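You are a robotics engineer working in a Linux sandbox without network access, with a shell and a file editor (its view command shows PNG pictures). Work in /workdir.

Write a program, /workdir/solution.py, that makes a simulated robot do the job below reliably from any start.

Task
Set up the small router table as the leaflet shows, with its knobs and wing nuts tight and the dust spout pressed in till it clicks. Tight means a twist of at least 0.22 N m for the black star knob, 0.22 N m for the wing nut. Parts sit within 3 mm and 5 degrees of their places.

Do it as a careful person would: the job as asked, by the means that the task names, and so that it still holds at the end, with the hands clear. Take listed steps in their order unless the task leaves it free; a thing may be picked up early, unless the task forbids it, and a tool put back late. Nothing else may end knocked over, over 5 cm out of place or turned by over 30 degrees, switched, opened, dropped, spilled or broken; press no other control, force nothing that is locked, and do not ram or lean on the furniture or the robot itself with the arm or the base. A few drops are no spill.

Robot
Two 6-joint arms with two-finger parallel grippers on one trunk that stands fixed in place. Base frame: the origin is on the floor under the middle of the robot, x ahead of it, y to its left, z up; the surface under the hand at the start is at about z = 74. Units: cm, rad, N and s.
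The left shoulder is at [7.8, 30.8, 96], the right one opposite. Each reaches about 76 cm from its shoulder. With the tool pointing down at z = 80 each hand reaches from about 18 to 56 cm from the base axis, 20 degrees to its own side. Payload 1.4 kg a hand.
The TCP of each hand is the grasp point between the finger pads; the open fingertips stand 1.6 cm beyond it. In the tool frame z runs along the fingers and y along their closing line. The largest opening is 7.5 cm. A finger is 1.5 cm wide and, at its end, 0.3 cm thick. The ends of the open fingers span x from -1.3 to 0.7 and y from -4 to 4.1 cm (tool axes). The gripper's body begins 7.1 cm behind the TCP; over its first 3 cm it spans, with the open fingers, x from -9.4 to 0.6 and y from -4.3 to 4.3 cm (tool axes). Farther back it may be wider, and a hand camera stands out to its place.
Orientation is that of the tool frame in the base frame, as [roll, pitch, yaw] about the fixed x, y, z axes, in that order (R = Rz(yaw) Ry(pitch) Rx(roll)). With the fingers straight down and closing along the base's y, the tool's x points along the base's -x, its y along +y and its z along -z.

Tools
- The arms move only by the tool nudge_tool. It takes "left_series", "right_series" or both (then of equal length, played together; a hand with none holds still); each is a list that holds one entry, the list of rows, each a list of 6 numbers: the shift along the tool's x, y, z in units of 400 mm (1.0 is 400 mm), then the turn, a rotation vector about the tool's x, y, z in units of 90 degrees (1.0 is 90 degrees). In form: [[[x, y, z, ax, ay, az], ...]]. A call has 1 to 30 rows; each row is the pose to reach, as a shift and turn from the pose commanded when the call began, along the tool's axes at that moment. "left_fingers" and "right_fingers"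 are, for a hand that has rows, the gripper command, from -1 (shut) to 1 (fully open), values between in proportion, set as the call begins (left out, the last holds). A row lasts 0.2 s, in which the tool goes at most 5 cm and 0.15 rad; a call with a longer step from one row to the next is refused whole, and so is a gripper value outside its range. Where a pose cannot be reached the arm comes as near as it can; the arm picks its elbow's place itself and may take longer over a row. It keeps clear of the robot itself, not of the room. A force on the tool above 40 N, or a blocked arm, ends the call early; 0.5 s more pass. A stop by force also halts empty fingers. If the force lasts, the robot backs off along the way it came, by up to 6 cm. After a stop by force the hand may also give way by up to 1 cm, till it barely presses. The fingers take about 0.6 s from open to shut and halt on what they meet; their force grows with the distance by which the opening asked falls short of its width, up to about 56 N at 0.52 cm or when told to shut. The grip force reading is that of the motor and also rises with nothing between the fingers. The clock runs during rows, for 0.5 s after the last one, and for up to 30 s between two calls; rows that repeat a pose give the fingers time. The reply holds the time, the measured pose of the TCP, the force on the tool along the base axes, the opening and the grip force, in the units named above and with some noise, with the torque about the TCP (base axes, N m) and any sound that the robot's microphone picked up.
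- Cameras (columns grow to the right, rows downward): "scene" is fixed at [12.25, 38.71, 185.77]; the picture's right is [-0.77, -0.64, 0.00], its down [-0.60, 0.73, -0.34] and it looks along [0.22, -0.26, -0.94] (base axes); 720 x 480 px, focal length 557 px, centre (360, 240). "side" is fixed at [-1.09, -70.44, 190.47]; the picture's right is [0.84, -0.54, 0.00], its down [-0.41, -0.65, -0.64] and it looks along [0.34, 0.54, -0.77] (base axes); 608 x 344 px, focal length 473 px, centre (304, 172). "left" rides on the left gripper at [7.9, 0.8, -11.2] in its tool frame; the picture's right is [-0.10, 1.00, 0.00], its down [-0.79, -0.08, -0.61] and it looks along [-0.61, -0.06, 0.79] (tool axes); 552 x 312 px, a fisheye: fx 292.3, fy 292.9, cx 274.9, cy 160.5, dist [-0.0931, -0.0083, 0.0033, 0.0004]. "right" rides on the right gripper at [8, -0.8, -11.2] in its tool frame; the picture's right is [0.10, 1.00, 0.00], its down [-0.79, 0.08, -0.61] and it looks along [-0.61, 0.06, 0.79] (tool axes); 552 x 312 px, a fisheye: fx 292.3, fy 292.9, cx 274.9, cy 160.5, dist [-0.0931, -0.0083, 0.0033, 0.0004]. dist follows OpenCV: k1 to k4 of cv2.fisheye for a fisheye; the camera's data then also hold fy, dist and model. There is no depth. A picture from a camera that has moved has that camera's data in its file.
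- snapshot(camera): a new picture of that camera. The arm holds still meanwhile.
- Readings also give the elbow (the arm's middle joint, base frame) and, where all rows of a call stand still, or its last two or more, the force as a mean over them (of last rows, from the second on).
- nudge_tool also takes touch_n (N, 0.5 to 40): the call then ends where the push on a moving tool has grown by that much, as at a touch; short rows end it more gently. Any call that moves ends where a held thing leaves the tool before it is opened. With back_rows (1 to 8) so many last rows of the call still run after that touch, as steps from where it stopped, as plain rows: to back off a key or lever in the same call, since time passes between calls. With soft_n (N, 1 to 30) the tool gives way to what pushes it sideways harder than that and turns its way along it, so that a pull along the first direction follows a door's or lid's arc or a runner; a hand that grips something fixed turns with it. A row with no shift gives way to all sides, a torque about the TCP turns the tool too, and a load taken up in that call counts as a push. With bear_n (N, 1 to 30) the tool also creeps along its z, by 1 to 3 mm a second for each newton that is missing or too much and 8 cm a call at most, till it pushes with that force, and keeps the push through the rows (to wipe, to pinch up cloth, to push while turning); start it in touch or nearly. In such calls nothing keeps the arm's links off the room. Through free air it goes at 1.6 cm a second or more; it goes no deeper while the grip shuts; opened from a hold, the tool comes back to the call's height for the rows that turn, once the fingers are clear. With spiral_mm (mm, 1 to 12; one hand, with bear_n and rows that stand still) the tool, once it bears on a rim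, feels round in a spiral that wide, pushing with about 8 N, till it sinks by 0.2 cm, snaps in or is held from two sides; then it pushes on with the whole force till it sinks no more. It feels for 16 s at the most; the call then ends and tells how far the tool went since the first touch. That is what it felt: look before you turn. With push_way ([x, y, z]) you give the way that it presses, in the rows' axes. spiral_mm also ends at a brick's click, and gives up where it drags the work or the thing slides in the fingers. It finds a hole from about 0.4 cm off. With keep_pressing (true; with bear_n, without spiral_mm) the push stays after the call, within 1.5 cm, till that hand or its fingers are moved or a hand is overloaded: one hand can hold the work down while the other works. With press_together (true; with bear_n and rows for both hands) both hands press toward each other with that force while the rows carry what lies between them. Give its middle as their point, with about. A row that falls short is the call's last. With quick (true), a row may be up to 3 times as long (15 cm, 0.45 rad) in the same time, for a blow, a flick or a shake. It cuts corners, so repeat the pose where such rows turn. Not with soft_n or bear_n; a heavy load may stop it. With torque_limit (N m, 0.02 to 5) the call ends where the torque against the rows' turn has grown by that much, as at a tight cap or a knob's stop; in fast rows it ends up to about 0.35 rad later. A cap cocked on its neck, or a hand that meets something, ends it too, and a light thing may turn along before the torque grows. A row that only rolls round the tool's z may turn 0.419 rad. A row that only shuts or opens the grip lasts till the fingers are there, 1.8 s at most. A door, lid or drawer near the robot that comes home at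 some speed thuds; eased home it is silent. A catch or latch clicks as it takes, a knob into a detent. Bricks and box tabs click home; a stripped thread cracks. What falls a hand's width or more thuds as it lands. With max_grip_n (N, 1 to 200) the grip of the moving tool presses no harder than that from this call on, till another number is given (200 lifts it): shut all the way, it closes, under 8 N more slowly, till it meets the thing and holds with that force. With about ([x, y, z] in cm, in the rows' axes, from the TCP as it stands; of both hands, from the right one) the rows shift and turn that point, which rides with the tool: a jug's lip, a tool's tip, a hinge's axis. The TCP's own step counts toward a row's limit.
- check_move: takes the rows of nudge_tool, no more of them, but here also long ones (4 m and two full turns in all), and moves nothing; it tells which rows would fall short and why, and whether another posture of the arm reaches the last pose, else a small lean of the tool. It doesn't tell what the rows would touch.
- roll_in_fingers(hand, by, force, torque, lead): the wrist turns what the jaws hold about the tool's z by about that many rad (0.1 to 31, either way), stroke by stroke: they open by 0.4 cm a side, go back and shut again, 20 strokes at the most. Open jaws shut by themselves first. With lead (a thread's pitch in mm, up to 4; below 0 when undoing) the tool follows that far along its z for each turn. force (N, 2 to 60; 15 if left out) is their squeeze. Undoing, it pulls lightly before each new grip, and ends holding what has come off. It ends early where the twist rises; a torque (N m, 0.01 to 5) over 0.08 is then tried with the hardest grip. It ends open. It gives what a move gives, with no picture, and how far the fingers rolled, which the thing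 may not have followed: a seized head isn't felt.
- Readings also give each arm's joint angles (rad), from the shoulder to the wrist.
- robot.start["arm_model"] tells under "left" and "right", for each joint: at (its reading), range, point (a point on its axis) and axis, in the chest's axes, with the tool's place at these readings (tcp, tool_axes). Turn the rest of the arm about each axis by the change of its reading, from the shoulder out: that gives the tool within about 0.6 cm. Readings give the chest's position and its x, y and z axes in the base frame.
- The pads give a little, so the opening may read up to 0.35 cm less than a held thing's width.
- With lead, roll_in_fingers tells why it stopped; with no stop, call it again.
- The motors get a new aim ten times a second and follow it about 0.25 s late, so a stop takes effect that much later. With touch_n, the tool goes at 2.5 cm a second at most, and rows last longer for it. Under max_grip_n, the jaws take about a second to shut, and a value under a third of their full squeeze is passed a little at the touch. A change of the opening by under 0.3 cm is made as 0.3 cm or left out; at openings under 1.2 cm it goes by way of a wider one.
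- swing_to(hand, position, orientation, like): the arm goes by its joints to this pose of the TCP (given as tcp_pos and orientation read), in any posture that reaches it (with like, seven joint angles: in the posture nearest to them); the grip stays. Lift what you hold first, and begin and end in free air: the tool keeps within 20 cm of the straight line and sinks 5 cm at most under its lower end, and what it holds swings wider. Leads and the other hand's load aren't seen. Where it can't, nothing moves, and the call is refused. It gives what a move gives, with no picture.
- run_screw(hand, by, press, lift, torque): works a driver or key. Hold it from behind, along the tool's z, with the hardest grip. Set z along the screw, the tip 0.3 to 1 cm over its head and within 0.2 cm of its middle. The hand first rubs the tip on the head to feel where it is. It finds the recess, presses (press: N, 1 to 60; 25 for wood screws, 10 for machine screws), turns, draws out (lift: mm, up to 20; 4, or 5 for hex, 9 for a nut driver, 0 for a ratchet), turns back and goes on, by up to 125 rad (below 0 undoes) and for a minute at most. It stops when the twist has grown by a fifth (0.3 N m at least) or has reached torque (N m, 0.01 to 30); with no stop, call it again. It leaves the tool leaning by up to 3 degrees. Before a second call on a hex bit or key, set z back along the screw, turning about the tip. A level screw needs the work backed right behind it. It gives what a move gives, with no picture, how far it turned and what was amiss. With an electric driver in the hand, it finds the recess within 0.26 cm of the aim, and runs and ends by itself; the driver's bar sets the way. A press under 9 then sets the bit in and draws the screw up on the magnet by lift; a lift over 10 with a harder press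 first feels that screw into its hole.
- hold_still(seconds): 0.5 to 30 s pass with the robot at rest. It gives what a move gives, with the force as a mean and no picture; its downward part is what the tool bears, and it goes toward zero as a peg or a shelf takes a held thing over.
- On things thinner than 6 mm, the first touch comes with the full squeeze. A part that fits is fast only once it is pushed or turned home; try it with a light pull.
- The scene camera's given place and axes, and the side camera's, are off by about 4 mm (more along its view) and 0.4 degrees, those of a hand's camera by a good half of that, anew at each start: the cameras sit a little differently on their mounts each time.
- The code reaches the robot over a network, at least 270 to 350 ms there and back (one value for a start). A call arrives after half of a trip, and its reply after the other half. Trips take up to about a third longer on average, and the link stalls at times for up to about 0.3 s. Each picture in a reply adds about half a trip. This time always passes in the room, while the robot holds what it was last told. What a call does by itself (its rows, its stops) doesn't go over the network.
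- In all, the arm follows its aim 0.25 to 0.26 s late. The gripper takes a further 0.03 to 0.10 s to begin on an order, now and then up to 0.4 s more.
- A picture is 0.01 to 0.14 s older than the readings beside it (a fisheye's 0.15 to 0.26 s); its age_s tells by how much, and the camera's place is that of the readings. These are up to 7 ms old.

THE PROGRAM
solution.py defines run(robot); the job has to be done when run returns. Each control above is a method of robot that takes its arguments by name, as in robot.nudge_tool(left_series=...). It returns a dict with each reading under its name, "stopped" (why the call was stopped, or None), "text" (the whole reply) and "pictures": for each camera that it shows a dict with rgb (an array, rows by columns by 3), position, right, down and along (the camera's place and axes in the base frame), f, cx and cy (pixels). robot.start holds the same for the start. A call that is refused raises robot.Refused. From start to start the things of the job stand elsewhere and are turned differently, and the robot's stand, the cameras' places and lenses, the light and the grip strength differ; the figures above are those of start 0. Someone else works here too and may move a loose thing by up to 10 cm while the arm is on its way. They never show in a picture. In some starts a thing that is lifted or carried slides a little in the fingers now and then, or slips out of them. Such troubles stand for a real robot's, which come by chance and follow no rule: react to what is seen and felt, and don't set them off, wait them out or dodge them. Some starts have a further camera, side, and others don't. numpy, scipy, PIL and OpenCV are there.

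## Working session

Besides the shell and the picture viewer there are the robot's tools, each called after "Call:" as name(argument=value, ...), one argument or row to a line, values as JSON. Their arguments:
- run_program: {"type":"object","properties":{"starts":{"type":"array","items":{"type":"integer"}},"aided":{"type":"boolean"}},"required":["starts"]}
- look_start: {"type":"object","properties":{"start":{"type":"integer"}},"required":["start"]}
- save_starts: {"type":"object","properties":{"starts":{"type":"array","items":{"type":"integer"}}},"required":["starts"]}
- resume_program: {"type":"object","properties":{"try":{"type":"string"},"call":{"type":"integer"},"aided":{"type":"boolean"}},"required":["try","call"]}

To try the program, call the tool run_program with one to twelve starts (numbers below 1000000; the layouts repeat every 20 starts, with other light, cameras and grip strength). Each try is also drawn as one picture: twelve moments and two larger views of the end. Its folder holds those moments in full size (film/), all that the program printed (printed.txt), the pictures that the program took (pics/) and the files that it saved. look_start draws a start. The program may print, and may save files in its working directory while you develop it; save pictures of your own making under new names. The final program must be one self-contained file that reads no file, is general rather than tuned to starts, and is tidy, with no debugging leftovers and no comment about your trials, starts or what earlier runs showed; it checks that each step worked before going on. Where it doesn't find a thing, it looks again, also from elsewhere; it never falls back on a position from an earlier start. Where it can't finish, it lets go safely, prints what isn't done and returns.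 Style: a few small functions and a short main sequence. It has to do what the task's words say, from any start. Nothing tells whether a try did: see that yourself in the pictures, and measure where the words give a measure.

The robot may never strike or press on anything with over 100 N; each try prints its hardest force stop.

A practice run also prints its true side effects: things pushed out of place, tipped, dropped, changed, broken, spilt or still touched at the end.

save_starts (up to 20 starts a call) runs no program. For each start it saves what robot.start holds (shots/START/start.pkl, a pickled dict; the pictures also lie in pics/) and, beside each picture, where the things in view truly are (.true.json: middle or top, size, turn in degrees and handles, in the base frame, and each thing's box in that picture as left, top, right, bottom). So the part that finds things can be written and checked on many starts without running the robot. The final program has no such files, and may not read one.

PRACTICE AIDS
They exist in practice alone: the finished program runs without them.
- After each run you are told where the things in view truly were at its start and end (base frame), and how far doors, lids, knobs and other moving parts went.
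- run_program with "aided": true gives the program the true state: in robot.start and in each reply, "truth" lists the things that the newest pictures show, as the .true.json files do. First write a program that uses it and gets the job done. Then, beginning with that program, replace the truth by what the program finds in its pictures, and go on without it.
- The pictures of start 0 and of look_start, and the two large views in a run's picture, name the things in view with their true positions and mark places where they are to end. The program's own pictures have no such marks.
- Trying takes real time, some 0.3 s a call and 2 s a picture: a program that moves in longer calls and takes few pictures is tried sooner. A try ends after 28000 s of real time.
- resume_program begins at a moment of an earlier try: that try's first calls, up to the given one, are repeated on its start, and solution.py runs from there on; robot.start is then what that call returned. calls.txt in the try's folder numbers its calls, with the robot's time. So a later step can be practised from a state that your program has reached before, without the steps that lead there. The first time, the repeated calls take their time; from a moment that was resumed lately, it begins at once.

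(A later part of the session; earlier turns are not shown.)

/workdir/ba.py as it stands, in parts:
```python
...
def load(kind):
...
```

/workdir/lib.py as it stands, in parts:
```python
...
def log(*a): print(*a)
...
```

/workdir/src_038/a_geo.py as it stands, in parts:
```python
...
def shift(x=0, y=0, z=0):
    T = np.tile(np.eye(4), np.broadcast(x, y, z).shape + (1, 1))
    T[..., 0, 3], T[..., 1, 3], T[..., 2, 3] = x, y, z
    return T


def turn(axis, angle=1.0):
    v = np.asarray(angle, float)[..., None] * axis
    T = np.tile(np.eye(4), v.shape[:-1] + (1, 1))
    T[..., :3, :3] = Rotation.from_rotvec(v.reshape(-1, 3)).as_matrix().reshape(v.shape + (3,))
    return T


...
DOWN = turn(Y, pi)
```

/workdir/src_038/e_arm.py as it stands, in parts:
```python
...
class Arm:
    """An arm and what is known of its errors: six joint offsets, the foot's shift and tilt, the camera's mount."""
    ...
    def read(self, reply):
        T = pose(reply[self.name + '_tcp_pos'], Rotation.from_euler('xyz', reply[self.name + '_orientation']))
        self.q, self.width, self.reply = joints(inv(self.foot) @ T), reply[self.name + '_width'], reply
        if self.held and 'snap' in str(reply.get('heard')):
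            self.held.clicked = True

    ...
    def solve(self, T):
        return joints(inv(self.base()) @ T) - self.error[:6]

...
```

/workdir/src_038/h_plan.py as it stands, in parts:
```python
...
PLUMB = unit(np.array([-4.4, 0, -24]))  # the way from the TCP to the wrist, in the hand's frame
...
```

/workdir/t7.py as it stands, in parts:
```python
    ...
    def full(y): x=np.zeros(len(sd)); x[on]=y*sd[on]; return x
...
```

View /workdir/runs/038_start66/film.png

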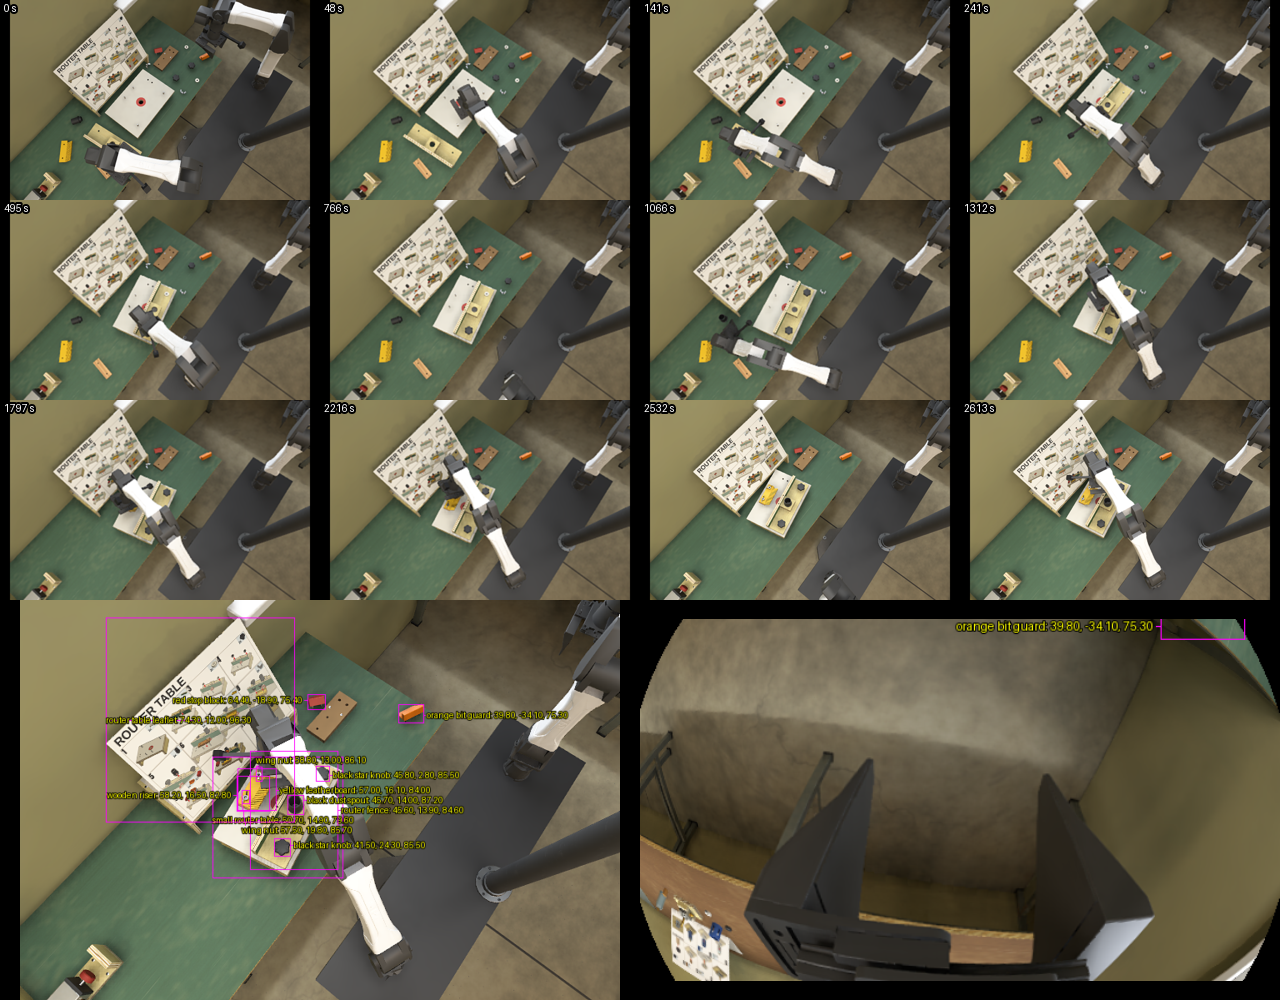

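```bash
cd /workdir && python3 - <<'E'
exec(open('lib.py').read())
L=pickle.load(open('runs/038_start66/log.pkl','rb'))
for r in L['rec']:
    if 837<=r['call']<=862 or 690<=r['call']<=712: print(r['call'],r['q'].round(2),(r['aim']-r['q']).round(3),r['f'],r['m'],r['w'])
import types
S=pickle.load(open('shots/6/start.pkl','rb')); arm=Arm(types.SimpleNamespace(start=S),'left')
for z in (85.5,):
  for d in range(44,56):
    T=shift(7.8+d,30.8,z)@turn(Y,0)@DOWN
    for p in (.18,-.18):
        TT=T@turn(Y,p)
        if abs((TT[:3,:3]@PLUMB)[2]-1)<.01: print(z,d,arm.solve(TT).round(2))
E
cat src/d_kin.py
```

```text
690 [-0.15  0.83  1.04  1.25  0.36  1.69] [ 0.   -0.01  0.01 -0.01 -0.   -0.01] [0.6, -0.2, 0.1] [0.04, -0.04, -0.03] 1.33
691 [-0.15  0.83  1.04  1.25  0.36  1.69] [ 0.   -0.01  0.01 -0.01 -0.   -0.01] [1.8, -0.6, -0.1] [-0.01, -0.03, -0.01] 5.12
692 [-0.26  0.78  1.14  1.13 -0.37 -1.55] [-0.01  0.02 -0.01  0.02 -0.01 -0.02] [-6.0, 2.2, -1.2] [-0.07, 0.0, -0.01] 5.12
693 [-0.26  0.78  1.15  1.14 -0.37 -1.56] [-0.01  0.03 -0.02  0.01 -0.01 -0.01] [-5.0, 1.9, -0.2] [-0.07, -0.04, -0.07] 1.33
694 [-0.15  0.84  1.04  1.26  0.35  1.71] [ 0.01  0.02 -0.01  0.   -0.02  0.03] [-5.6, 0.5, 0.3] [0.01, 0.14, 0.11] 1.33
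695 [-0.15  0.84  1.04  1.26  0.35  1.71] [ 0.   -0.01  0.   -0.01  0.   -0.  ] [0.0, 0.2, -0.6] [0.02, -0.02, 0.0] 1.33
696 [-0.15  0.84  1.04  1.26  0.35  1.71] [ 0.   -0.01  0.01 -0.01  0.   -0.  ] [2.3, -0.7, -0.1] [-0.01, 0.01, -0.04] 5.12
697 [-0.26  0.77  1.16  1.12 -0.37 -1.53] [-0.01  0.03 -0.02  0.02 -0.01 -0.02] [-5.8, 1.6, -0.8] [-0.06, -0.04, -0.03] 5.12
698 [-0.26  0.77  1.15  1.13 -0.37 -1.54] [-0.01  0.03 -0.01  0.01 -0.01 -0.01] [-4.0, 1.8, -0.5] [-0.06, -0.04, -0.06] 1.33
699 [-0.15  0.83  1.05  1.25  0.35  1.7 ] [ 0.01  0.03 -0.02  0.01 -0.02  0.03] [-6.5, -0.1, 0.7] [0.06, 0.17, 0.07] 1.33
700 [-0.16  0.84  1.04  1.26  0.35  1.7 ] [ 0.   -0.01  0.01 -0.01  0.   -0.01] [-2.1, 0.5, -1.6] [0.01, -0.04, -0.06] 1.33
701 [-0.16  0.84  1.04  1.25  0.35  1.7 ] [ 0.   -0.01  0.01 -0.01  0.   -0.01] [0.4, -0.4, -0.9] [0.01, -0.03, -0.03] 5.12
702 [-0.26  0.78  1.14  1.12 -0.37 -1.53] [-0.01  0.02 -0.01  0.01 -0.02 -0.02] [-5.5, 1.2, -0.2] [-0.04, -0.05, -0.02] 5.12
703 [-0.26  0.78  1.15  1.13 -0.37 -1.54] [-0.01  0.02 -0.01  0.01 -0.01 -0.01] [-3.1, 1.8, 0.2] [-0.09, -0.07, -0.01] 1.33
704 [-0.15  0.84  1.05  1.25  0.35  1.7 ] [ 0.01  0.03 -0.01  0.01 -0.02  0.03] [-5.3, -0.4, 0.2] [0.02, 0.16, 0.08] 1.33
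705 [-0.15  0.84  1.04  1.25  0.35  1.71] [-0.   -0.01  0.01 -0.01 -0.   -0.01] [0.6, -0.2, 0.2] [0.03, 0.0, -0.02] 1.33
706 [-0.15  0.84  1.04  1.25  0.35  1.71] [-0.   -0.01  0.01 -0.01 -0.   -0.01] [3.4, -0.6, 0.7] [-0.01, 0.01, -0.03] 5.12
707 [-0.26  0.77  1.17  1.11 -0.37 -1.53] [-0.01  0.03 -0.03  0.03 -0.01 -0.02] [-5.6, 2.6, -0.2] [-0.04, -0.04, -0.06] 5.12
708 [-0.26  0.77  1.16  1.12 -0.37 -1.55] [-0.01  0.03 -0.02  0.01 -0.01 -0.01] [-4.8, 3.0, -0.3] [-0.03, -0.03, -0.04] 1.33
709 [-0.15  0.84  1.05  1.25  0.35  1.71] [ 0.01  0.03 -0.02  0.01 -0.02  0.03] [-5.5, -0.6, 1.1] [0.01, 0.19, 0.05] 1.33
710 [-0.15  0.84  1.05  1.25  0.35  1.71] [-0.   -0.01  0.01 -0.01 -0.   -0.01] [3.3, -0.6, -0.1] [0.06, 0.01, 0.01] 1.33
711 [-0.15  0.84  1.05  1.25  0.35  1.71] [-0.   -0.01 -0.   -0.01 -0.   -0.01] [3.6, -0.8, 1.1] [0.0, 0.02, 0.02] 5.12
712 [-0.26  0.77  1.17  1.11 -0.37 -1.53] [-0.01  0.03 -0.03  0.02 -0.01 -0.02] [-5.9, 2.1, -1.2] [-0.07, -0.03, -0.06] 5.12
837 [-0.38  0.67  1.34  0.67 -0.27 -0.59] [ 0.    0.03  0.03 -0.04 -0.02 -0.01] [-1.2, -0.3, 6.2] [0.05, 0.22, -0.02] 3.5
839 [-0.31  0.63  1.41  0.58  0.1   0.19] [ 0.01  0.04 -0.02  0.01  0.02  0.03] [-4.7, 1.7, 0.4] [-0.15, 0.16, 0.08] 3.5
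840 [-0.31  0.63  1.41  0.58  0.1   0.19] [ 0.   -0.01  0.01 -0.01 -0.01 -0.01] [1.9, -0.8, 0.8] [-0.01, 0.1, 0.01] 3.5
841 [-0.31  0.63  1.41  0.59  0.1   0.19] [-0.   -0.04 -0.03  0.04  0.   -0.  ] [0.2, -0.2, -9.5] [-0.11, -0.13, -0.03] 3.5
842 [-0.32  0.63  1.41  0.59  0.1   0.19] [ 0.   -0.04 -0.04  0.05  0.02 -0.  ] [-0.7, -0.7, -9.6] [0.01, -0.26, 0.02] 3.5
843 [-0.31  0.63  1.41  0.58  0.1   0.19] [ 0.    0.02  0.   -0.03  0.02 -0.  ] [-1.0, -0.1, 1.4] [0.09, 0.16, 0.03] 3.5
844 [-0.32  0.64  1.4   0.58  0.1   0.19] [-0.01  0.03 -0.02 -0.01 -0.02 -0.  ] [-5.7, 2.0, -1.1] [-0.07, -0.05, 0.0] 3.5
845 [-0.32  0.63  1.4   0.58  0.1   0.19] [ 0.   -0.01  0.   -0.    0.   -0.  ] [3.3, -0.6, 0.9] [0.0, 0.05, 0.0] 3.5
846 [-0.31  0.63  1.4   0.58  0.1   0.19] [ 0.   -0.01  0.   -0.    0.   -0.  ] [1.7, -0.2, 0.5] [0.04, -0.01, 0.0] 5.08
847 [-0.41  0.9   0.93  1.16 -0.46 -1.42] [-0.01  0.03 -0.01  0.02 -0.01 -0.02] [-6.4, 3.2, -1.0] [-0.04, -0.03, -0.04] 5.08
848 [-0.41  0.9   0.93  1.16 -0.47 -1.43] [-0.01  0.02 -0.01  0.01 -0.01 -0.01] [-4.6, 2.4, -0.2] [-0.11, -0.08, -0.07] 1.3
849 [-0.31  0.65  1.41  0.56  0.13  0.23] [ 0.    0.03 -0.03  0.04  0.01  0.04] [-5.0, 0.9, -0.5] [-0.07, 0.03, 0.07] 1.3
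850 [-0.26  1.03  0.67  1.38  0.45  1.68] [ 0.01  0.06 -0.06  0.1  -0.03  0.09] [-21.8, 2.4, -0.3] [-0.23, -1.23, 0.07] 1.3
851 [-0.26  1.05  0.65  1.38  0.45  1.67] [-0.   -0.03  0.03 -0.01  0.    0.01] [-7.9, 1.2, 0.0] [-0.08, -0.49, -0.04] 1.33
852 [-0.26  1.05  0.65  1.38  0.45  1.67] [ 0.   -0.03  0.03 -0.01  0.    0.01] [-0.3, -0.5, -1.0] [-0.01, -0.01, 0.03] 5.12
853 [-0.33  0.64  1.42  0.55  0.02  0.05] [-0.01 -0.04  0.01 -0.03 -0.03 -0.04] [4.2, -0.6, 0.1] [0.02, 0.08, -0.04] 5.12
854 [-0.41  0.94  0.85  1.25 -0.47 -1.55] [-0.01  0.03 -0.02  0.02 -0.01 -0.01] [-6.1, 4.0, -1.9] [-0.06, -0.04, -0.03] 5.12
855 [-0.41  0.95  0.83  1.24 -0.47 -1.56] [-0.01  0.02  0.01  0.03 -0.01 -0.  ] [1.3, 0.3, 0.3] [-0.14, -0.08, -0.01] 1.33
856 [-0.3   0.65  1.4   0.54  0.13  0.24] [ 0.    0.02 -0.02  0.06  0.02  0.05] [-2.6, 1.4, -2.1] [-0.23, 0.12, 0.08] 1.33
857 [-0.26  1.04  0.66  1.37  0.44  1.72] [ 0.    0.06 -0.07  0.12 -0.02  0.08] [-26.7, 5.5, 2.7] [-0.16, -0.74, -0.06] 1.33
858 [-0.26  1.06  0.62  1.37  0.44  1.71] [-0.   -0.03  0.05 -0.01  0.    0.  ] [7.9, -1.8, 4.0] [0.18, 0.35, 0.03] 1.33
859 [-0.26  1.06  0.66  1.37  0.44  1.71] [-0.   -0.03  0.01 -0.    0.    0.  ] [5.2, -1.8, 1.1] [0.03, -0.01, -0.05] 5.12
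860 [-0.33  0.64  1.41  0.56  0.03  0.07] [-0.01 -0.04  0.03 -0.04 -0.03 -0.04] [4.4, -1.1, -0.2] [-0.02, 0.05, -0.05] 5.12
861 [-0.41  0.92  0.89  1.22 -0.47 -1.52] [-0.01  0.04 -0.04  0.03 -0.01 -0.02] [-5.9, 3.9, -0.5] [-0.08, -0.04, -0.03] 5.12
862 [-0.41  0.93  0.87  1.18 -0.47 -1.54] [-0.    0.03 -0.01  0.07 -0.01 -0.  ] [-2.3, 2.2, -0.8] [-0.09, -0.06, -0.09] 0.22
85.5 44 [0.01 0.81 1.18 0.97 0.   0.02]
85.5 45 [0.01 0.85 1.09 1.01 0.   0.02]
85.5 46 [0.01 0.91 1.   1.05 0.   0.02]
85.5 47 [0.01 0.96 0.89 1.1  0.   0.02]
85.5 48 [0.01 1.03 0.77 1.16 0.   0.02]
85.5 49 [0.01 1.12 0.6  1.24 0.   0.02]
85.5 50 [0.01 1.3  0.23 1.43 0.   0.02]
85.5 51 [0.01 1.31 0.15 1.5  0.   0.01]
85.5 52 [0.01 1.31 0.07 1.57 0.   0.01]
85.5 53 [ 0.01  1.32 -0.01  1.65  0.    0.01]
85.5 54 [ 0.01  1.32 -0.09  1.72  0.    0.01]
85.5 55 [ 0.01  1.32 -0.17  1.8   0.    0.01]


# ---------------------------------------------------------------- the arms

UPPER, FORE, KINK, WRIST = 26.4, 25.22, .2404, 7.39
TOOL = shift(4.4, 0, 16.63)
LOW, HIGH = np.array([-2.5, -1.5, .25, -1.53, -1.53, -2.05]), np.array([2.5, 2.05, 3.05, 1.53, 1.53, 2.05])
PLAY = np.array([1.5, 1.5, .7, 2, 2.2, 1.2]) / 1000
FINGER = [(1.6, -.55, .3), (0, -1.9, .55), (-2.9, -5.6, 1.5), (-4.3, -9.4, 2.3), (-7.1, -9.4, 2.3)]  # z, back edge, thickness
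TIPS = np.array([[-.5, 0, 1.5], [.6, 0, 1.5]])  # the corners of the fingers' ends
FRICTION = np.array([[7.5, 18, 15, 22, 20, 15], [7.5, 23, 22, 23, 19, 15]]) / 1000  # how far the joints trail, each way


def links(q):
    """The frames of the shoulder, the elbow, the wrist and the hand, from the arm's foot."""
    q = np.moveaxis(q, -1, 0)
    shoulder = turn(Z, q[0]) @ shift(2, 0, 0) @ turn(Y, q[1])
    elbow = shoulder @ shift(z=UPPER) @ turn(Y, q[2] - KINK)
    wrist = elbow @ shift(z=FORE) @ turn(Y, q[3] + KINK)
    return shoulder, elbow, wrist, wrist @ shift(z=WRIST) @ turn(X, q[4]) @ turn(Z, q[5]) @ TOOL


def joints(T):
    """The joint angles that put the hand at T; beyond its reach the elbow's angle falls below KINK."""
    x, y, z = np.moveaxis((T @ inv(TOOL))[..., :3, 3], -1, 0)
    R = np.moveaxis(turn(Z, -np.arctan2(y, x)) @ T, (-2, -1), (0, 1))
    pitch = np.arctan2(R[0, 2], R[2, 2]) % (2 * pi)
    r, z = np.hypot(x, y) - 2 - WRIST * np.sin(pitch), z - WRIST * np.cos(pitch)
    cos = (r * r + z * z - UPPER ** 2 - FORE ** 2) / (2 * UPPER * FORE)
    bend = np.arccos(cos.clip(-1, 1))
    shoulder = np.arctan2(r, z) - np.arctan2(FORE * np.sin(bend), UPPER + FORE * np.cos(bend))
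    elbow = bend + KINK - (cos - 1).clip(0)
    return np.stack([np.arctan2(y, x), shoulder, elbow, pitch - shoulder - elbow,
                     -np.arcsin(R[1, 2].clip(-1, 1)), np.arctan2(R[1, 0], R[1, 1])], -1)


def gripper(width):
    """The fingers at this opening and the gripper's body, in the hand's frame."""
    body = Body(1).solid([(x, y, z) for x in (-9.4, .9) for y in (-4.3, 4.3) for z in (-7.1, -10)])
    for side in (-1, 1):
        for pair in zip(FINGER, FINGER[1:]):
            body.solid([(x, side * (width / 2 + y), z) for z, back, thick in pair for x in (back - .1, .75) for y in (0, thick)])
    return body


def gripper_balls(width):
    """Balls (x, y, z, radius) that fill the fingers, the gripper's body, its camera and the wrist. They are the more
    generous the farther they are from the fingertips."""
    rows = [(1.35, -.6, .15), (.6, -1.4, .22), (-.5, -2.6, .35), (-1.8, -4.3, .6), (-3.2, -6.6, .95), (-5.3, -9.7, 1.3)]
    fingers = [(x, side * (width / 2 + r), z, r) for z, back, r in rows for x in np.linspace(back + r, .7 - r, 4) for side in (-1, 1)]
    body = [(x, y, -9, 2.3) for x in (-7.8, -4.4, -1) for y in (-2.6, 0, 2.6)]
    return np.array(fingers + body + [(-4.4, 0, -13, 4.2), (-4.4, 0, -19, 4.2), (3.5, 0, -14, 2), *((8.5, y, -11.4, 2.1) for y in (-1.6, 1.6))])
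```

```bash
cd /workdir && python3 - <<'E'
exec(open('lib.py').read())
import glob
R=[]
for d in sorted(glob.glob('runs/03[0-9]*/log.pkl')+glob.glob('runs/02[5-9]*/log.pkl')):
    for r in pickle.load(open(d,'rb'))['rec']:
        R.append([*r['q'],*(r['aim']-r['q']),*r['f'],r['h']=='left',int(d.split('start')[1].split('/')[0]),r['call'],int(d[5:8])])
R=np.array(R); np.save('/tmp/R.npy',R)
print(len(R))
import matplotlib
E
python3 - <<'E'
import numpy as np,cv2
R=np.load('/tmp/R.npy'); s=R[R[:,3]>1.15]
im=np.full((700,1400,3),255,np.uint8)
for r in s[np.argsort(s[:,9])]:
    bad=r[9]>.07
    c=(0,0,255) if bad else (160,160,160)
    cv2.circle(im,(int(350+r[5]*150),int(680-(r[3]-1.15)*1500)),3,c,-1)
    if r[3]>1.3: cv2.circle(im,(int(1050+r[5]*150),int(350-r[4]*250)),3,c,-1)
cv2.imwrite('view/q3.png',im)
np.set_printoptions(precision=2,suppress=True,linewidth=200)
print(s[s[:,9]>.07][:,[2,3,4,5,9,11,12,13,14,16,17,18]][:60])
E
```

```text
37900
[[   0.46    1.46   -0.01   -0.42    0.07   -0.     -5.6    -1.     -2.      2.    184.     26.  ]
 [   0.55    1.34   -0.08    1.19    0.19   -0.01   -7.4    -1.9    -2.6     6.     90.     26.  ]
 [   0.88    1.28    0.04   -1.17    0.08   -0.01   -5.6    -1.1    -0.2     2.    129.     27.  ]
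 [   0.97    1.38   -0.03    0.33    0.08    0.01   -4.8    -2.6    -0.6     2.    135.     27.  ]
 [   0.35    1.44    0.09    0.24    0.07    0.01   -1.3     1.4     0.1     3.    187.     28.  ]
 [   0.79    1.17    0.18    1.73    0.07   -0.01   -1.9     1.9     1.9     3.    554.     28.  ]
 [   0.43    1.18    0.     -0.06    0.11   -0.01   -3.4     4.1     0.4     6.    261.     28.  ]
 [   0.42    1.25   -0.63   -1.45    0.11   -0.02    0.6     0.7    -0.2    28.    520.     31.  ]
 [   0.5     1.28   -0.08   -0.78    0.25    0.01    1.2    -2.3     1.2    46.   1178.     34.  ]
 [   0.51    1.26   -0.08   -0.78    0.09    0.    -27.4    16.     -1.2    46.   1182.     34.  ]
 [   0.47    1.31   -0.09   -0.79    0.22   -0.01    5.9    -2.5     1.3    46.   1185.     34.  ]
 [   0.46    1.29   -0.09   -0.79    0.24   -0.01  -20.7    11.8    -9.1    46.   1188.     34.  ]
 [   0.67    1.38    0.45    1.68    0.1     0.09  -21.8     2.4    -0.3    66.    850.     38.  ]
 [   0.66    1.37    0.44    1.72    0.12    0.08  -26.7     5.5     2.7    66.    857.     38.  ]
 [   0.26    1.35    0.47    1.46    0.18    0.29  -23.2     7.1     6.7    66.    886.     38.  ]
 [   0.24    1.41    0.47    1.45    0.12    0.06    0.3    -0.1     0.6    66.    890.     38.  ]
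 [   0.24    1.33    0.49    1.49    0.2     0.01   -2.3    -0.2    -2.     66.    893.     38.  ]
 [   0.39    1.31   -0.53   -1.55    0.22   -0.18  -28.     12.1     1.4    66.    911.     38.  ]
 [   0.39    1.22   -0.58   -1.54    0.23    0.    -14.5     3.2    13.6    66.    914.     38.  ]
 [   0.44    1.31   -0.6    -1.6     0.13   -0.01  -13.6     7.8    -6.4    66.    915.     38.  ]
 [   0.28    1.36   -0.53   -1.59    0.17   -0.16  -23.4     8.1    19.2    66.    933.     38.  ]
 [   0.26    1.38   -0.52   -1.63    0.15   -0.13   -0.5    -0.9     0.     66.    934.     38.  ]
 [   0.3     1.34   -0.55   -1.6     0.12    0.     -1.1     0.1     9.8    66.    938.     38.  ]
 [   0.32    1.31   -0.59   -1.65    0.22   -0.01   -3.9     2.4    -2.4    66.    939.     38.  ]
 [   0.35    1.19    0.46    1.15    0.24    0.01   -0.8     0.8    11.1    66.    958.     38.  ]
 [   0.51    1.28    0.51    1.59    0.25    0.04   -0.3     0.1    -4.     66.    960.     38.  ]
 [   0.55    1.21   -0.43   -1.64    0.32   -0.05    3.     -0.7     1.6    66.    964.     38.  ]
 [   0.55    1.21   -0.43   -1.65    0.32   -0.04    2.1    -0.8     1.9    66.    965.     38.  ]
 [   0.46    1.3    -0.44   -1.68    0.18   -0.01  -24.5    12.     -6.     66.    968.     38.  ]
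 [   0.42    1.29   -0.44   -1.68    0.19   -0.02    2.7    -0.9     0.8    66.    969.     38.  ]
 [   0.44    1.31   -0.46   -1.71    0.22   -0.02  -10.8     5.     -2.7    66.    972.     38.  ]
 [   0.38    1.26   -0.54   -1.54    0.27   -0.07  -22.4     9.6    14.4    66.    991.     38.  ]
 [   0.35    1.34   -0.63   -1.58    0.19   -0.03  -28.8    12.2     4.4    66.    992.     38.  ]]Traceback (most recent call last):
  File "<stdin>", line 9, in <module>
ModuleNotFoundError: No module named 'matplotlib'
```

View /workdir/view/q3.png

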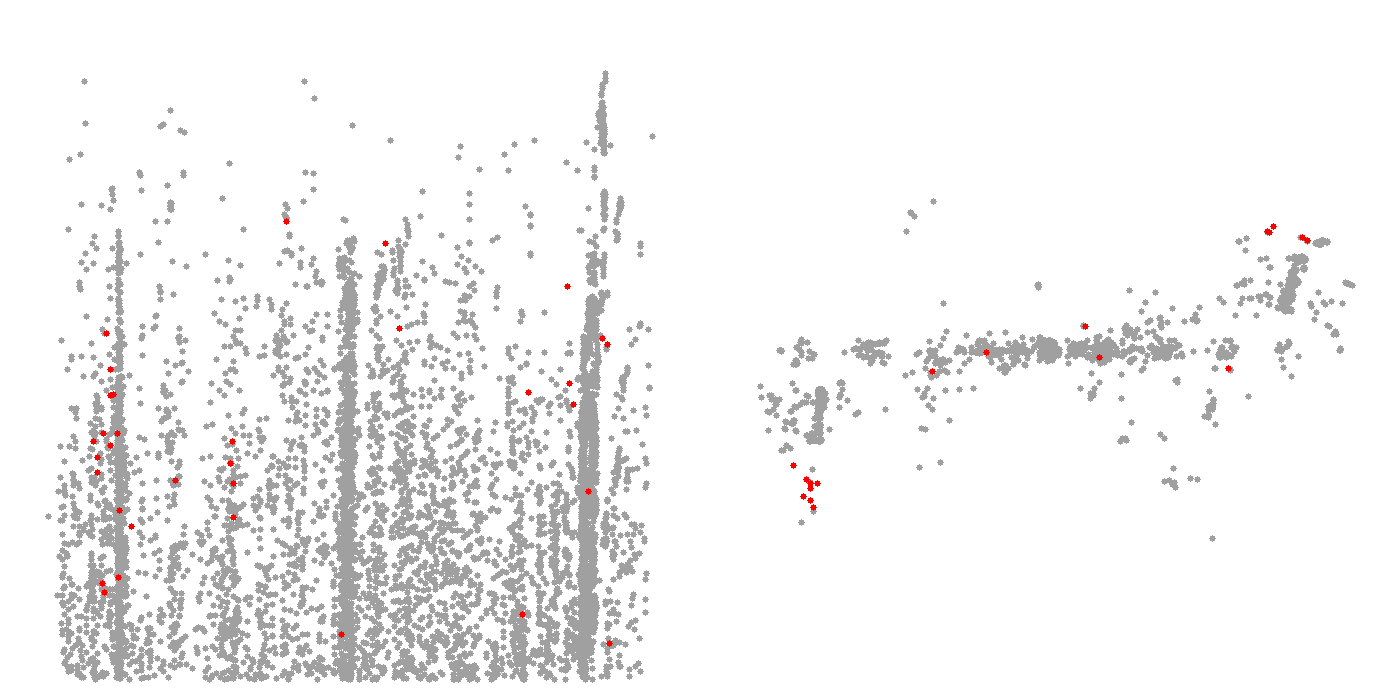

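```bash
cd /workdir && S=1.2 N=2 python3 sv.py 038_start68 958 961 963 980; cat src/c_cam.py; sed -n '/^SHAPES/,$p' src/b_body.py
```

```text
# ---------------------------------------------------------------- pictures

class View:
    """A picture, its lens and the camera's pose T (right, down, along)."""

    def __init__(self, picture):
        axes = np.array([picture['right'], picture['down'], picture['along']]).T
        self.T = pose(picture['position'], Rotation.from_matrix(axes))
        self.f = np.array([picture['f'], picture.get('fy', picture['f'])])
        self.c, self.k = np.array([picture['cx'], picture['cy']]), list(picture.get('dist', []))
        self.rgb = cv2.GaussianBlur(picture['rgb'].astype('f4'), (0, 0), .7)
        v, u = np.indices(self.rgb.shape[:2])
        self.free = (np.hypot(u - self.c[0], v - self.c[1]) < .92 * self.f[0]) | (not self.k)

    def bend(self, a):
        return a * np.polyval([*self.k[::-1], 1], a * a)

    def pixel(self, points):
        v = (points - self.T[:3, 3]) @ self.T[:3, :3]
        r = norm(v[..., :2], axis=-1, keepdims=True) + 1e-9
        a = np.arctan2(r, v[..., 2:]).clip(0, 1.5)
        return v[..., :2] / r * (self.bend(a) if self.k else np.tan(a)) * self.f + self.c

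    def shows(self, points):
        return sample(self.free.astype('u1'), self.pixel(points), cv2.INTER_NEAREST) > 0

    def blank(self, body, T, margin=1):
        """Leaves a body's picture out of the view."""
        mask = np.zeros(self.free.shape, 'u1')
        for corners in body.corners:
            outline = at(T, np.linspace(corners[:, None], corners, 5).reshape(-1, 3))
            outline = outline[(outline - self.T[:3, 3]) @ self.T[:3, 2] > 1]
            if len(outline):
                cv2.fillConvexPoly(mask, cv2.convexHull(self.pixel(outline).astype('i4')), 1)
        self.free = self.free & (cv2.dilate(mask, np.ones((2 * margin + 1,) * 2)) == 0)

    @cached_property
    def distances(self):
        """For each of eight directions, how far each pixel is from an edge across that direction."""
        roots = cv2.GaussianBlur(np.sqrt(self.rgb + 8), (0, 0), .7) * 100
        right, down = (cv2.Sobel(roots, -1, *way).astype('i2') for way in ((1, 0), (0, 1)))
        edges, strongest = cv2.Canny(right, down, 50, 90, L2gradient=True) > 0, np.hypot(right, down).argmax(2)[..., None]
        angle = np.arctan2(*(np.take_along_axis(slope, strongest, 2)[..., 0] for slope in (down, right)))
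        edges = edges & self.free & (abs(np.sin(angle - np.arange(8)[:, None, None] * pi / 8)) < .35)
        return np.array([cv2.distanceTransform(1 - layer.astype('u1'), cv2.DIST_L2, 3) for layer in edges])

    def edges(self, body, T, others):
        """The body's edges that can be seen here, past the other (body, pose) pairs."""
        eye, E = at(inv(T), self.T[:3, 3]), body.edges
        sight = unit(eye - E[:, :3])
        low, high = np.sort([(E[:, 6:9] * sight).sum(1), (E[:, 9:12] * sight).sum(1)], 0)
        E = E[np.where(E[:, 12], (low < 0) & (high > 0), (high > .12) & ((low < 0) | (low > .12)))]
        E = E[self.shows(at(T, E[:, :3])) & ~body.hides(eye, E[:, :3], .04 + body.bevel)]
        for other, U in others:
            E = E[~other.hides(at(inv(U), self.T[:3, 3]), at(inv(U) @ T, E[:, :3]), -.12)]
        return E

    def across(self, E, T):
        """The edges' places, their pixels and the directions across them in the picture."""
        points = at(T, E[:, :3])
        uv = self.pixel(points)
        along = self.pixel(points + .01 * E[:, 3:6] @ T[:3, :3].T) - uv
        return points, uv, unit(along[:, ::-1] * [1, -1])


def sample(image, uv, how=cv2.INTER_LINEAR):
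    flat = uv.reshape(-1, 2).astype('f4')
    padded = np.resize(flat, (len(flat) // 999 + 1, 999, 2))
    out = cv2.remap(image, padded, None, how).reshape(-1, *image.shape[2:])
    return out[:len(flat)].reshape(uv.shape[:-1] + image.shape[2:])


def edge_offsets(view, uv, across, reach):
    """How many pixels across each predicted edge the nearest real one lies, and how clear that is."""
    t = np.arange(-round(5 * reach) - 3, round(5 * reach) + 4) / 2
    line = sample(view.rgb, uv[:, None] + t[:, None] * across[:, None])
    slope = norm(line[:, 2:] - line[:, :-2], axis=2)
    a, b, c, t = slope[:, :-2], slope[:, 1:-1], slope[:, 2:], t[2:-2]
    peak = np.arange(len(uv)), (np.sqrt(b) * (b >= a) * (b > c) * np.exp(-.5 * (t / reach) ** 2)).argmax(1)
    a, b, c = a[peak], b[peak], c[peak]
    fraction = ((a - c) / np.minimum(a - 2 * b + c, -1e-6)).clip(-1, 1) / 4
    faint = np.minimum(5 + .08 * line.mean((1, 2)), 12)
    return t[peak[1]] + fraction, (b / faint - .35).clip(0, 1) * (b >= a) * (b > c)


def pins_agree(view, T):
    """Less than 1 if the view shows the stop block's pins on another side than this pose has them, or lacks them there."""
    box, sides = Body(1).solid(SHAPES['block'].corners[0]), shift(z=2.4) @ turn(Y, np.arange(4) * pi / 2)
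    points = at(sides, [(0, y + beside, -z) for y in (-1.4, 1.4) for z in (1.7, 2, 2.3) for beside in (-.65, 0, .65)]).reshape(-1, 3)
    seen = (view.shows(at(T, points)) & ~box.hides(at(inv(T), view.T[:3, 3]), points, 0)).reshape(4, 2, 3, 3).all(3)
    colours = np.log(sample(view.rgb, view.pixel(at(T, points))) + 25).reshape(4, 2, 3, 3, 3)
    contrast = (norm(np.diff(colours, axis=3), axis=4).min(3) * seen).max(2).prod(1) ** .5
    signs = np.interp(contrast, [.08, .2, .4, .9], [-.6, 0, 0, 1]) * (seen.sum(2).min(1) > (contrast < .2))
    return .3 ** (signs.max() - signs[0])


def refine(view, body, T, trust, others=(), prior=None, reaches=(4, 3, 2, 1.5, 1, 1)):
    """Fits the body's edges to the picture; they may seem swollen by a blur. Gives the pose, the share of edges met
    and the fit's information."""
    prior, known = T if prior is None else prior, block_diag(trust, 1 / .03 ** 2)
    for reach in reaches:
        E = view.edges(body, T, others)
        if len(E) < 8:
            return T, 0, trust
        points, uv, across = view.across(E, T)
        offset, clear = edge_offsets(view, uv, across, reach)
        A = np.stack([((view.pixel(points + .01 * e) - uv) * across).sum(1) / .01 for e in (X, Y, Z)], 1)
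        outward = (points - body.middle(T)) / body.size() * 2
        A, step = np.c_[A, np.cross(points - T[:3, 3], A), (A * outward).sum(1)], np.zeros(7)
        for _ in range(4):
            weighted = A.T * clear / (1 + (2 * (offset - A @ step) / reach) ** 2) ** 2 * min(1, 60 / len(E))
            step = np.linalg.solve(weighted @ A + known, weighted @ offset - known @ np.r_[between(prior, T), 0])
        T = moved(T, step[:6])
    share = (clear * (abs(offset - A @ step) < .8)).mean() * (pins_agree(view, T) if body is SHAPES['block'] and view.k else 1)
    return T, share, inv(inv(weighted @ A + known)[:6, :6])


def within(*spread):
    """The information of a pose that is known to within these shifts and turns."""
    return np.diag(1 / np.square(spread))


def guesses(view, body, T, trust, others):
    """Poses near T at which the body's edges lie close to edges in the picture, each the best of a random search."""
    rng, E = np.random.default_rng(0), view.edges(body, T, others)
    E, spread = E[::len(E) // 150 + 1], np.linalg.cholesky(inv(trust))
    points, uv, across = view.across(E, T)
    ways = np.round(np.arctan2(*across.T[::-1]) * 8 / pi).astype(int) % 8
    while True:
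        best = np.zeros((1, 6))
        for scale, kept in zip((1, .5, .3, .18, .1, .06), (30, 20, 10, 5, 3, 1)):
            draws = np.vstack([best, rng.choice(best, 600) + scale * rng.normal(size=(600, 6))])
            steps = draws @ spread.T
            pixels = view.pixel(at(shift(*(T[:3, 3] + steps[:, :3]).T) @ turn(steps[:, 3:]), points - T[:3, 3]))
            reach = 1 + scale * np.median(norm(pixels - uv, axis=2)) / norm(draws, axis=1).mean()
            u, v = np.moveaxis(pixels.round().clip(0, np.array(view.free.shape[::-1]) - 1).astype(int), 2, 0)
            scores = (1 / (1 + (view.distances[ways, v, u] / reach) ** 2)).mean(1) - .003 * (draws ** 2).sum(1)
            best = draws[scores.argsort()[-kept:]]
        yield moved(T, spread @ best[0])


def locate(view, body, T, trust, loosely, others=(), prior=None):
    """Fits the body's edges from T on; where few are met, it is sought farther off, with looser trust."""
    fits, search = [refine(view, body, T, trust, others, prior)], guesses(view, body, T, loosely, others)
    while len(fits) < 5 and 0 < fits[0][1] and fits[-1][1] < .8:
        fits.append(refine(view, body, next(search), loosely, others, T, (3, 2, 1.5, 1, 1)))
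    return max(fits, key=lambda fit: fit[1] + .1 * (fit is fits[0]))
SHAPES = dict(
    leaflet=leaflet_shape(),
    trunk=Body(9).prism(oblong(-20, 18.7, -45, 45), 77, 87.5).prism(ring(8.5, 6, 30, 8), 87, 103).prism(ring(8.5, 6, -30, 8), 87, 103),
    stud=Body(.5).prism(ring(.3), 0, 1.3), stores=Body(9).prism(oblong(10, 90, 0, 30), 0, 14),
    rack=Body(.5).prism(oblong(-8.4, 8.4, -3.4, 3.4), 0, 1.2),
    table=table_shape(), fence=fence_shape(), knob=knob_shape(), nut=nut_shape(), guard=guard_shape(), block=block_shape(),
    riser=board_shape(oblong(-5.5, 5.5, -1.8, 1.8), 0),
    featherboard=board_shape([[-5.5, -2.8], [5.5, -2.8], [5.5, .4], [4.2, 2.8], [-5.2, 2.8], [-4, .4], [-5.5, .4]], -1.2),
    washer=Body(.3, .025).prism(ring(1.2, n=28), 0, .8).mark(ring(.44, n=12), .8),
    spout=spout_shape())
```

View /workdir/view/sv.png

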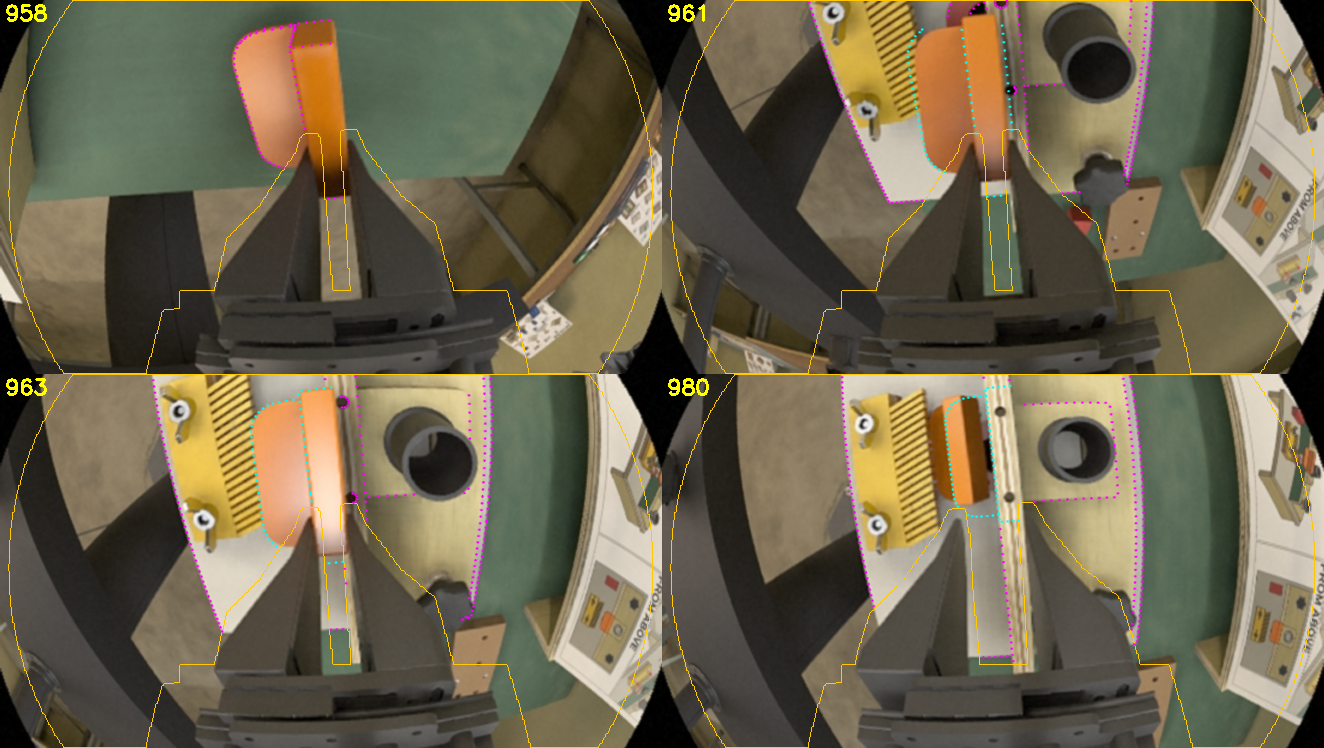

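```bash
cd /workdir && python3 - <<'E'
import glob,re,numpy as np,collections
num=lambda s:np.array(list(map(float,s.split())))
C=collections.defaultdict(list); H=collections.defaultdict(list)
for f in sorted(glob.glob('runs/03[0-9]*/log.txt')+glob.glob('runs/02[6-9]*/log.txt')):
    for l in open(f):
        m=re.search(r'\] check (\w+) ([\d.]+) \[(.*?)\] TRUE \[(.*?)\]',l)
        if m:
            ok=np.linalg.norm(num(m[4]))<3.5; C[m[1]].append((float(m[2]),ok,f[5:17],l.split()[0],np.linalg.norm(num(m[3])[:3])))
        m=re.search(r'\] held (\w+) share ([\d.]+) moved \[(.*?)\] truth \[(.*?)\]',l)
        if m:
            mv=num(m[3]); H[m[1]].append(float(m[2]))
            if np.linalg.norm(mv[:3])>5 or np.linalg.norm(mv[3:])>7: print(f[5:17],l.strip()[:170])
for k,v in C.items(): print(k,len(v),'ok',np.round(sorted(s for s,ok,*_ in v if ok)[:8],2),'bad',[(s,a,b,round(d,1)) for s,ok,a,b,d in v if not ok])
for k,v in H.items(): print(k,len(v),np.percentile(v,[1,5,25,50]).round(2))
E
cat src/g_find.py | sed -n 1,50p
```

```text
028_start10/ [238 680] held knob share 0.45 moved [-8.35  0.38 -2.91  0.   -1.14  0.08] truth [ 0.34 -0.68  8.1 ] tilt 0.7/2 yaw 36.1/97.0 w 3.5
028_start19/ [66 234] held fence share 0.87 moved [ 5.47 -0.13  6.94 -0.16  2.2  -0.09] truth [ 1.7  -9.75  0.03] tilt 2.8/3 yaw -92.8/-93.0 w 6.01
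028_start6/l [223 679] held washer share 0.81 moved [-5.23  0.31 -0.45  0.14 -2.82 -0.03] truth [ 6.15 -0.92  2.3 ] tilt 3.1/1 yaw 10.1/-105.0 w 2.26
028_start7/l [781 2236] held guard share 0.88 moved [-11.79   0.01   9.25   0.6  -21.05   0.81] truth [-0.46 -1.81  3.21] tilt 30.1/32 yaw -125.2/-125.0 w 1.32
031_start21/ [798 2124] held nut share 0.46 moved [ 1.99 -0.07  1.04 -0.02  8.76  0.  ] truth [-0.49  8.26 11.06] tilt 9.0/0 yaw 95.5/109.0 w 3.46
031_start21/ [989 2614] held nut share 0.37 moved [12.64  0.64  4.53  0.08  2.58 -0.  ] truth [-4.84  8.21  5.65] tilt 1.0/0 yaw -83.7/108.0 w 3.5
031_start21/ [1109 2896] held nut share 0.36 moved [ 6.09  1.21  0.24  0.17 -0.37 -0.14] truth [-6.83  7.67 10.59] tilt 0.4/0 yaw -84.5/108.0 w 3.5
031_start21/ [1152 2992] held nut share 0.35 moved [-18.11  -1.26  -8.2   -0.18   7.45   0.08] truth [10.77 14.81 15.42] tilt 7.6/91 yaw 130.7/-50.0 w 3.5
031_start36/ [700 1881] held nut share 0.52 moved [ -1.41   0.5   -2.57   0.06 -11.64   0.18] truth [ 3.4  -3.42 -0.25] tilt 89.6/93 yaw -67.9/-56.0 w 1.14
031_start39/ [71 209] held fence share 0.34 moved [-6.4  -0.15 -4.24 -0.06 12.29 -0.01] truth [1.25 4.83 3.62] tilt 13.8/1 yaw -92.7/87.0 w 5.98
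033_start33/ [137 386] held nut share 0.49 moved [ 2.71 -0.29  1.31 -0.01 12.71  0.  ] truth [ 3.81  2.91 -1.28] tilt 89.9/91 yaw 151.5/152.0 w 0.95
034_start42/ [827 2253] held nut share 0.45 moved [-0.2  -0.42  1.35  0.01 12.68 -0.12] truth [ 2.02 -2.48 -0.49] tilt 76.9/66 yaw -22.6/-21.0 w 3.47
034_start46/ [1107 2723] held block share 0.59 moved [-2.16  2.12  5.22  0.69 -3.91  0.35] truth [  3.43 -12.25  -3.09] tilt 3.8/90 yaw 22.0/97.0 w 2.29
034_start46/ [1157 2838] held block share 0.58 moved [-12.16   0.37  -2.93   0.23 -16.57  -0.12] truth [  9.01 -18.79   3.75] tilt 16.3/91 yaw 106.1/124.0 w 2.29
034_start46/ [1177 2874] held block share 0.71 moved [-7.56 -0.01  3.04  0.06 -5.23 -0.09] truth [ 27.02 -18.03  -3.95] tilt 4.9/91 yaw 106.2/-167.0 w 2.29
034_start53/ [471 1297] held spout share 0.4 moved [-5.51 -0.07  1.29 -0.05 -1.1   0.01] truth [14.09 -6.07 -3.25] tilt 1.1/0 yaw 0.4/-169.0 w 3.29
034_start59/ [721 1967] held nut share 0.48 moved [  0.6   -0.24   1.01  -0.05 -12.29   0.  ] truth [-11.27  -0.27   0.33] tilt 101.6/90 yaw -111.2/-115.0 w 3.5
038_start63/ [513 1323] held featherboard share 0.83 moved [ 0.09  0.3   5.91 -0.13 -0.72 -0.34] truth [-2.38 -0.87 -0.42] tilt 0.7/1 yaw -91.0/-91.0 w 5.52
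038_start64/ [527 1349] held nut share 0.42 moved [-0.35 -0.51 -0.72  0.07 -7.32 -0.17] truth [-5.37 -0.87 -0.1 ] tilt 97.5/91 yaw -67.5/-71.0 w 3.49
038_start68/ [961 2602] held guard share 0.55 moved [ -4.61   1.85   5.78   0.59 -13.84   0.29] truth [ 6.88  2.4  10.55] tilt 14.5/30 yaw -93.6/-93.0 w 1.3
038_start68/ [963 2607] held guard share 0.65 moved [ -5.65  -0.38   5.79  -1.03 -13.62  -0.77] truth [ 4.64 -2.83  5.17] tilt 13.4/15 yaw -92.3/-93.0 w 1.3
038_start76/ [551 1444] held nut share 0.36 moved [  2.59   0.19   1.43   0.05 -10.81  -0.18] truth [ 1.67 -0.53 -0.89] tilt 79.1/67 yaw 22.9/26.0 w 3.5
038_start77/ [64 169] held fence share 0.8 moved [ 3.78  0.02  3.66 -0.02  0.26 -0.03] truth [-6.48  3.43 -0.42] tilt 0.7/1 yaw -88.4/-89.0 w 5.99
038_start77/ [657 1665] held featherboard share 0.79 moved [-0.26 -0.1   6.92 -0.1  -0.92  0.12] truth [-6.91  2.37 -0.47] tilt 0.7/1 yaw -90.7/-91.0 w 5.53
038_start77/ [1056 2700] held guard share 0.65 moved [ -9.26   1.93   8.56   0.1  -22.86   0.2 ] truth [-8.46  2.66  7.33] tilt 30.2/31 yaw -75.9/-77.0 w 1.29
fence 58 ok [0.73 0.78 0.81 0.81 0.82 0.83 0.83 0.84] bad []
washer 100 ok [0.68 0.68 0.74 0.74 0.74 0.75 0.75 0.76] bad [(0.47, '034_start43/', '[266', np.float64(5.9)), (0.37, '034_start43/', '[269', np.float64(5.3)), (0.41, '034_start43/', '[272', np.float64(7.3))]
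riser 45 ok [0.71 0.72 0.72 0.74 0.77 0.77 0.77 0.78] bad []
featherboard 44 ok [0.74 0.74 0.75 0.75 0.76 0.77 0.78 0.78] bad []
guard 30 ok [0.72 0.72 0.73 0.74 0.78 0.79 0.79 0.8 ] bad [(0.63, '038_start68/', '[980', np.float64(2.1))]
block 34 ok [0.9  0.91 0.93 0.93 0.94 0.95 0.95 0.96] bad [(1.0, '034_start46/', '[1130', np.float64(7.3)), (0.75, '034_start46/', '[1133', np.float64(9.2)), (0.64, '034_start46/', '[1136', np.float64(10.2)), (0.61, '034_start46/', '[1216', np.float64(2.4)), (0.92, '034_start50/', '[922', np.float64(1.2))]
fence 215 [0.6  0.7  0.81 0.86]
washer 437 [0.45 0.53 0.65 0.73]
knob 339 [0.31 0.37 0.49 0.54]
spout 274 [0.34 0.4  0.49 0.56]
riser 167 [0.75 0.79 0.87 0.92]
featherboard 194 [0.68 0.72 0.78 0.81]
nut 654 [0.27 0.32 0.4  0.45]
guard 138 [0.55 0.6  0.66 0.71]
block 167 [0.52 0.58 0.76 0.84]


# ---------------------------------------------------------------- finding things

LYING, ASTRAY = within(.5, .5, .15, .02, .02, .07), within(.6, .6, .4, .1, .1, .12)  # how well a part's pose is known


def tints(view):
    """Each pixel's colour against the bench's, and where the bench shows."""
    logs = np.log(view.rgb + 8) @ np.array([[1, 0, 0], [-1, -1, 1], [0, 1, 0]], 'f4')
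    green = view.free & (logs[..., 0] < -.08) & (logs[..., 1] < -.05)
    logs -= np.median(logs[green], 0) if green.any() else 0
    logs[logs[..., 2] < -1.35] = BLACK[:3]
    return logs, green


def plane(low, high, z, cell):
    return np.dstack(np.meshgrid(*(np.arange(a, b, cell) for a, b in zip(low, high)), z))


def bench_outline(view):
    points = plane((10, -70), (90, 110), BENCH, .5)
    green = sample(tints(view)[1].astype('u1'), view.pixel(points), cv2.INTER_NEAREST)
    return cv2.convexHull(points[cv2.morphologyEx(green, cv2.MORPH_OPEN, np.ones((9, 9))) > 0][:, :2].astype('f4'))[:, 0]


def silhouette(eye, body, T, cell):
    """The body as seen from eye, on the plane through its middle, and a rim round it."""
    middle, mask = body.middle(T), np.zeros((52, 52), 'u1')
    for patch in body.patches:
        rays = at(T, patch) - eye
        points = eye + rays * (middle[2] - eye[2]) / rays[:, 2:] - middle
        cv2.fillConvexPoly(mask, cv2.convexHull(((points[:, :2] / cell + 26) * 8).clip(-9e3, 9e3).astype('i4')), 1, cv2.LINE_8, 3)
    return mask.ravel(), (cv2.dilate(mask, np.ones((7, 7))) - mask).ravel()


def rough_fits(view, body, crops, ray, poses, cell):
    """The best of these poses for the blot at the end of a ray, and the best the other way round: scores, shares and
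    poses. The crops hold how like the body's colour and how well seen the plane is, for 25 by 25 shifts."""
    eye, middles = view.T[:3, 3], body.middle(poses)
    poses = shift(*(eye + ray * (middles[:, 2:] - eye[2]) / ray[2] - middles).T) @ poses
    masks = np.array([silhouette(eye, body, T, cell) for T in poses], 'f4').T
    (fill, seen), (spill, around) = (crops @ (masks[:, k] / (masks[:, k].sum(0) + 1)) for k in (0, 1))
    scores = fill / np.maximum(seen, .75) * (1 - spill / np.maximum(around, .75) - .5 * (.75 - around).clip(0))
    poses, scores = shift(*(np.array(np.divmod(scores.argmax(0), 25)[::-1]) - 12) * cell) @ poses, scores.max(0)
    best, reaches = np.argsort(-scores)[:4 if view.k else 2], np.geomspace(max(3, 1.3 * cell * view.f[0] / norm(ray)), 1, 5)
    for half in {0, len(poses) // 2}:
        fits = [(scores[k], *refine(view, body, poses[k], LYING, reaches=reaches)[1::-1]) for k in (best + half) % len(poses) if scores[k] > .25]
        yield from sorted(fits, key=merit)[-1:]
```

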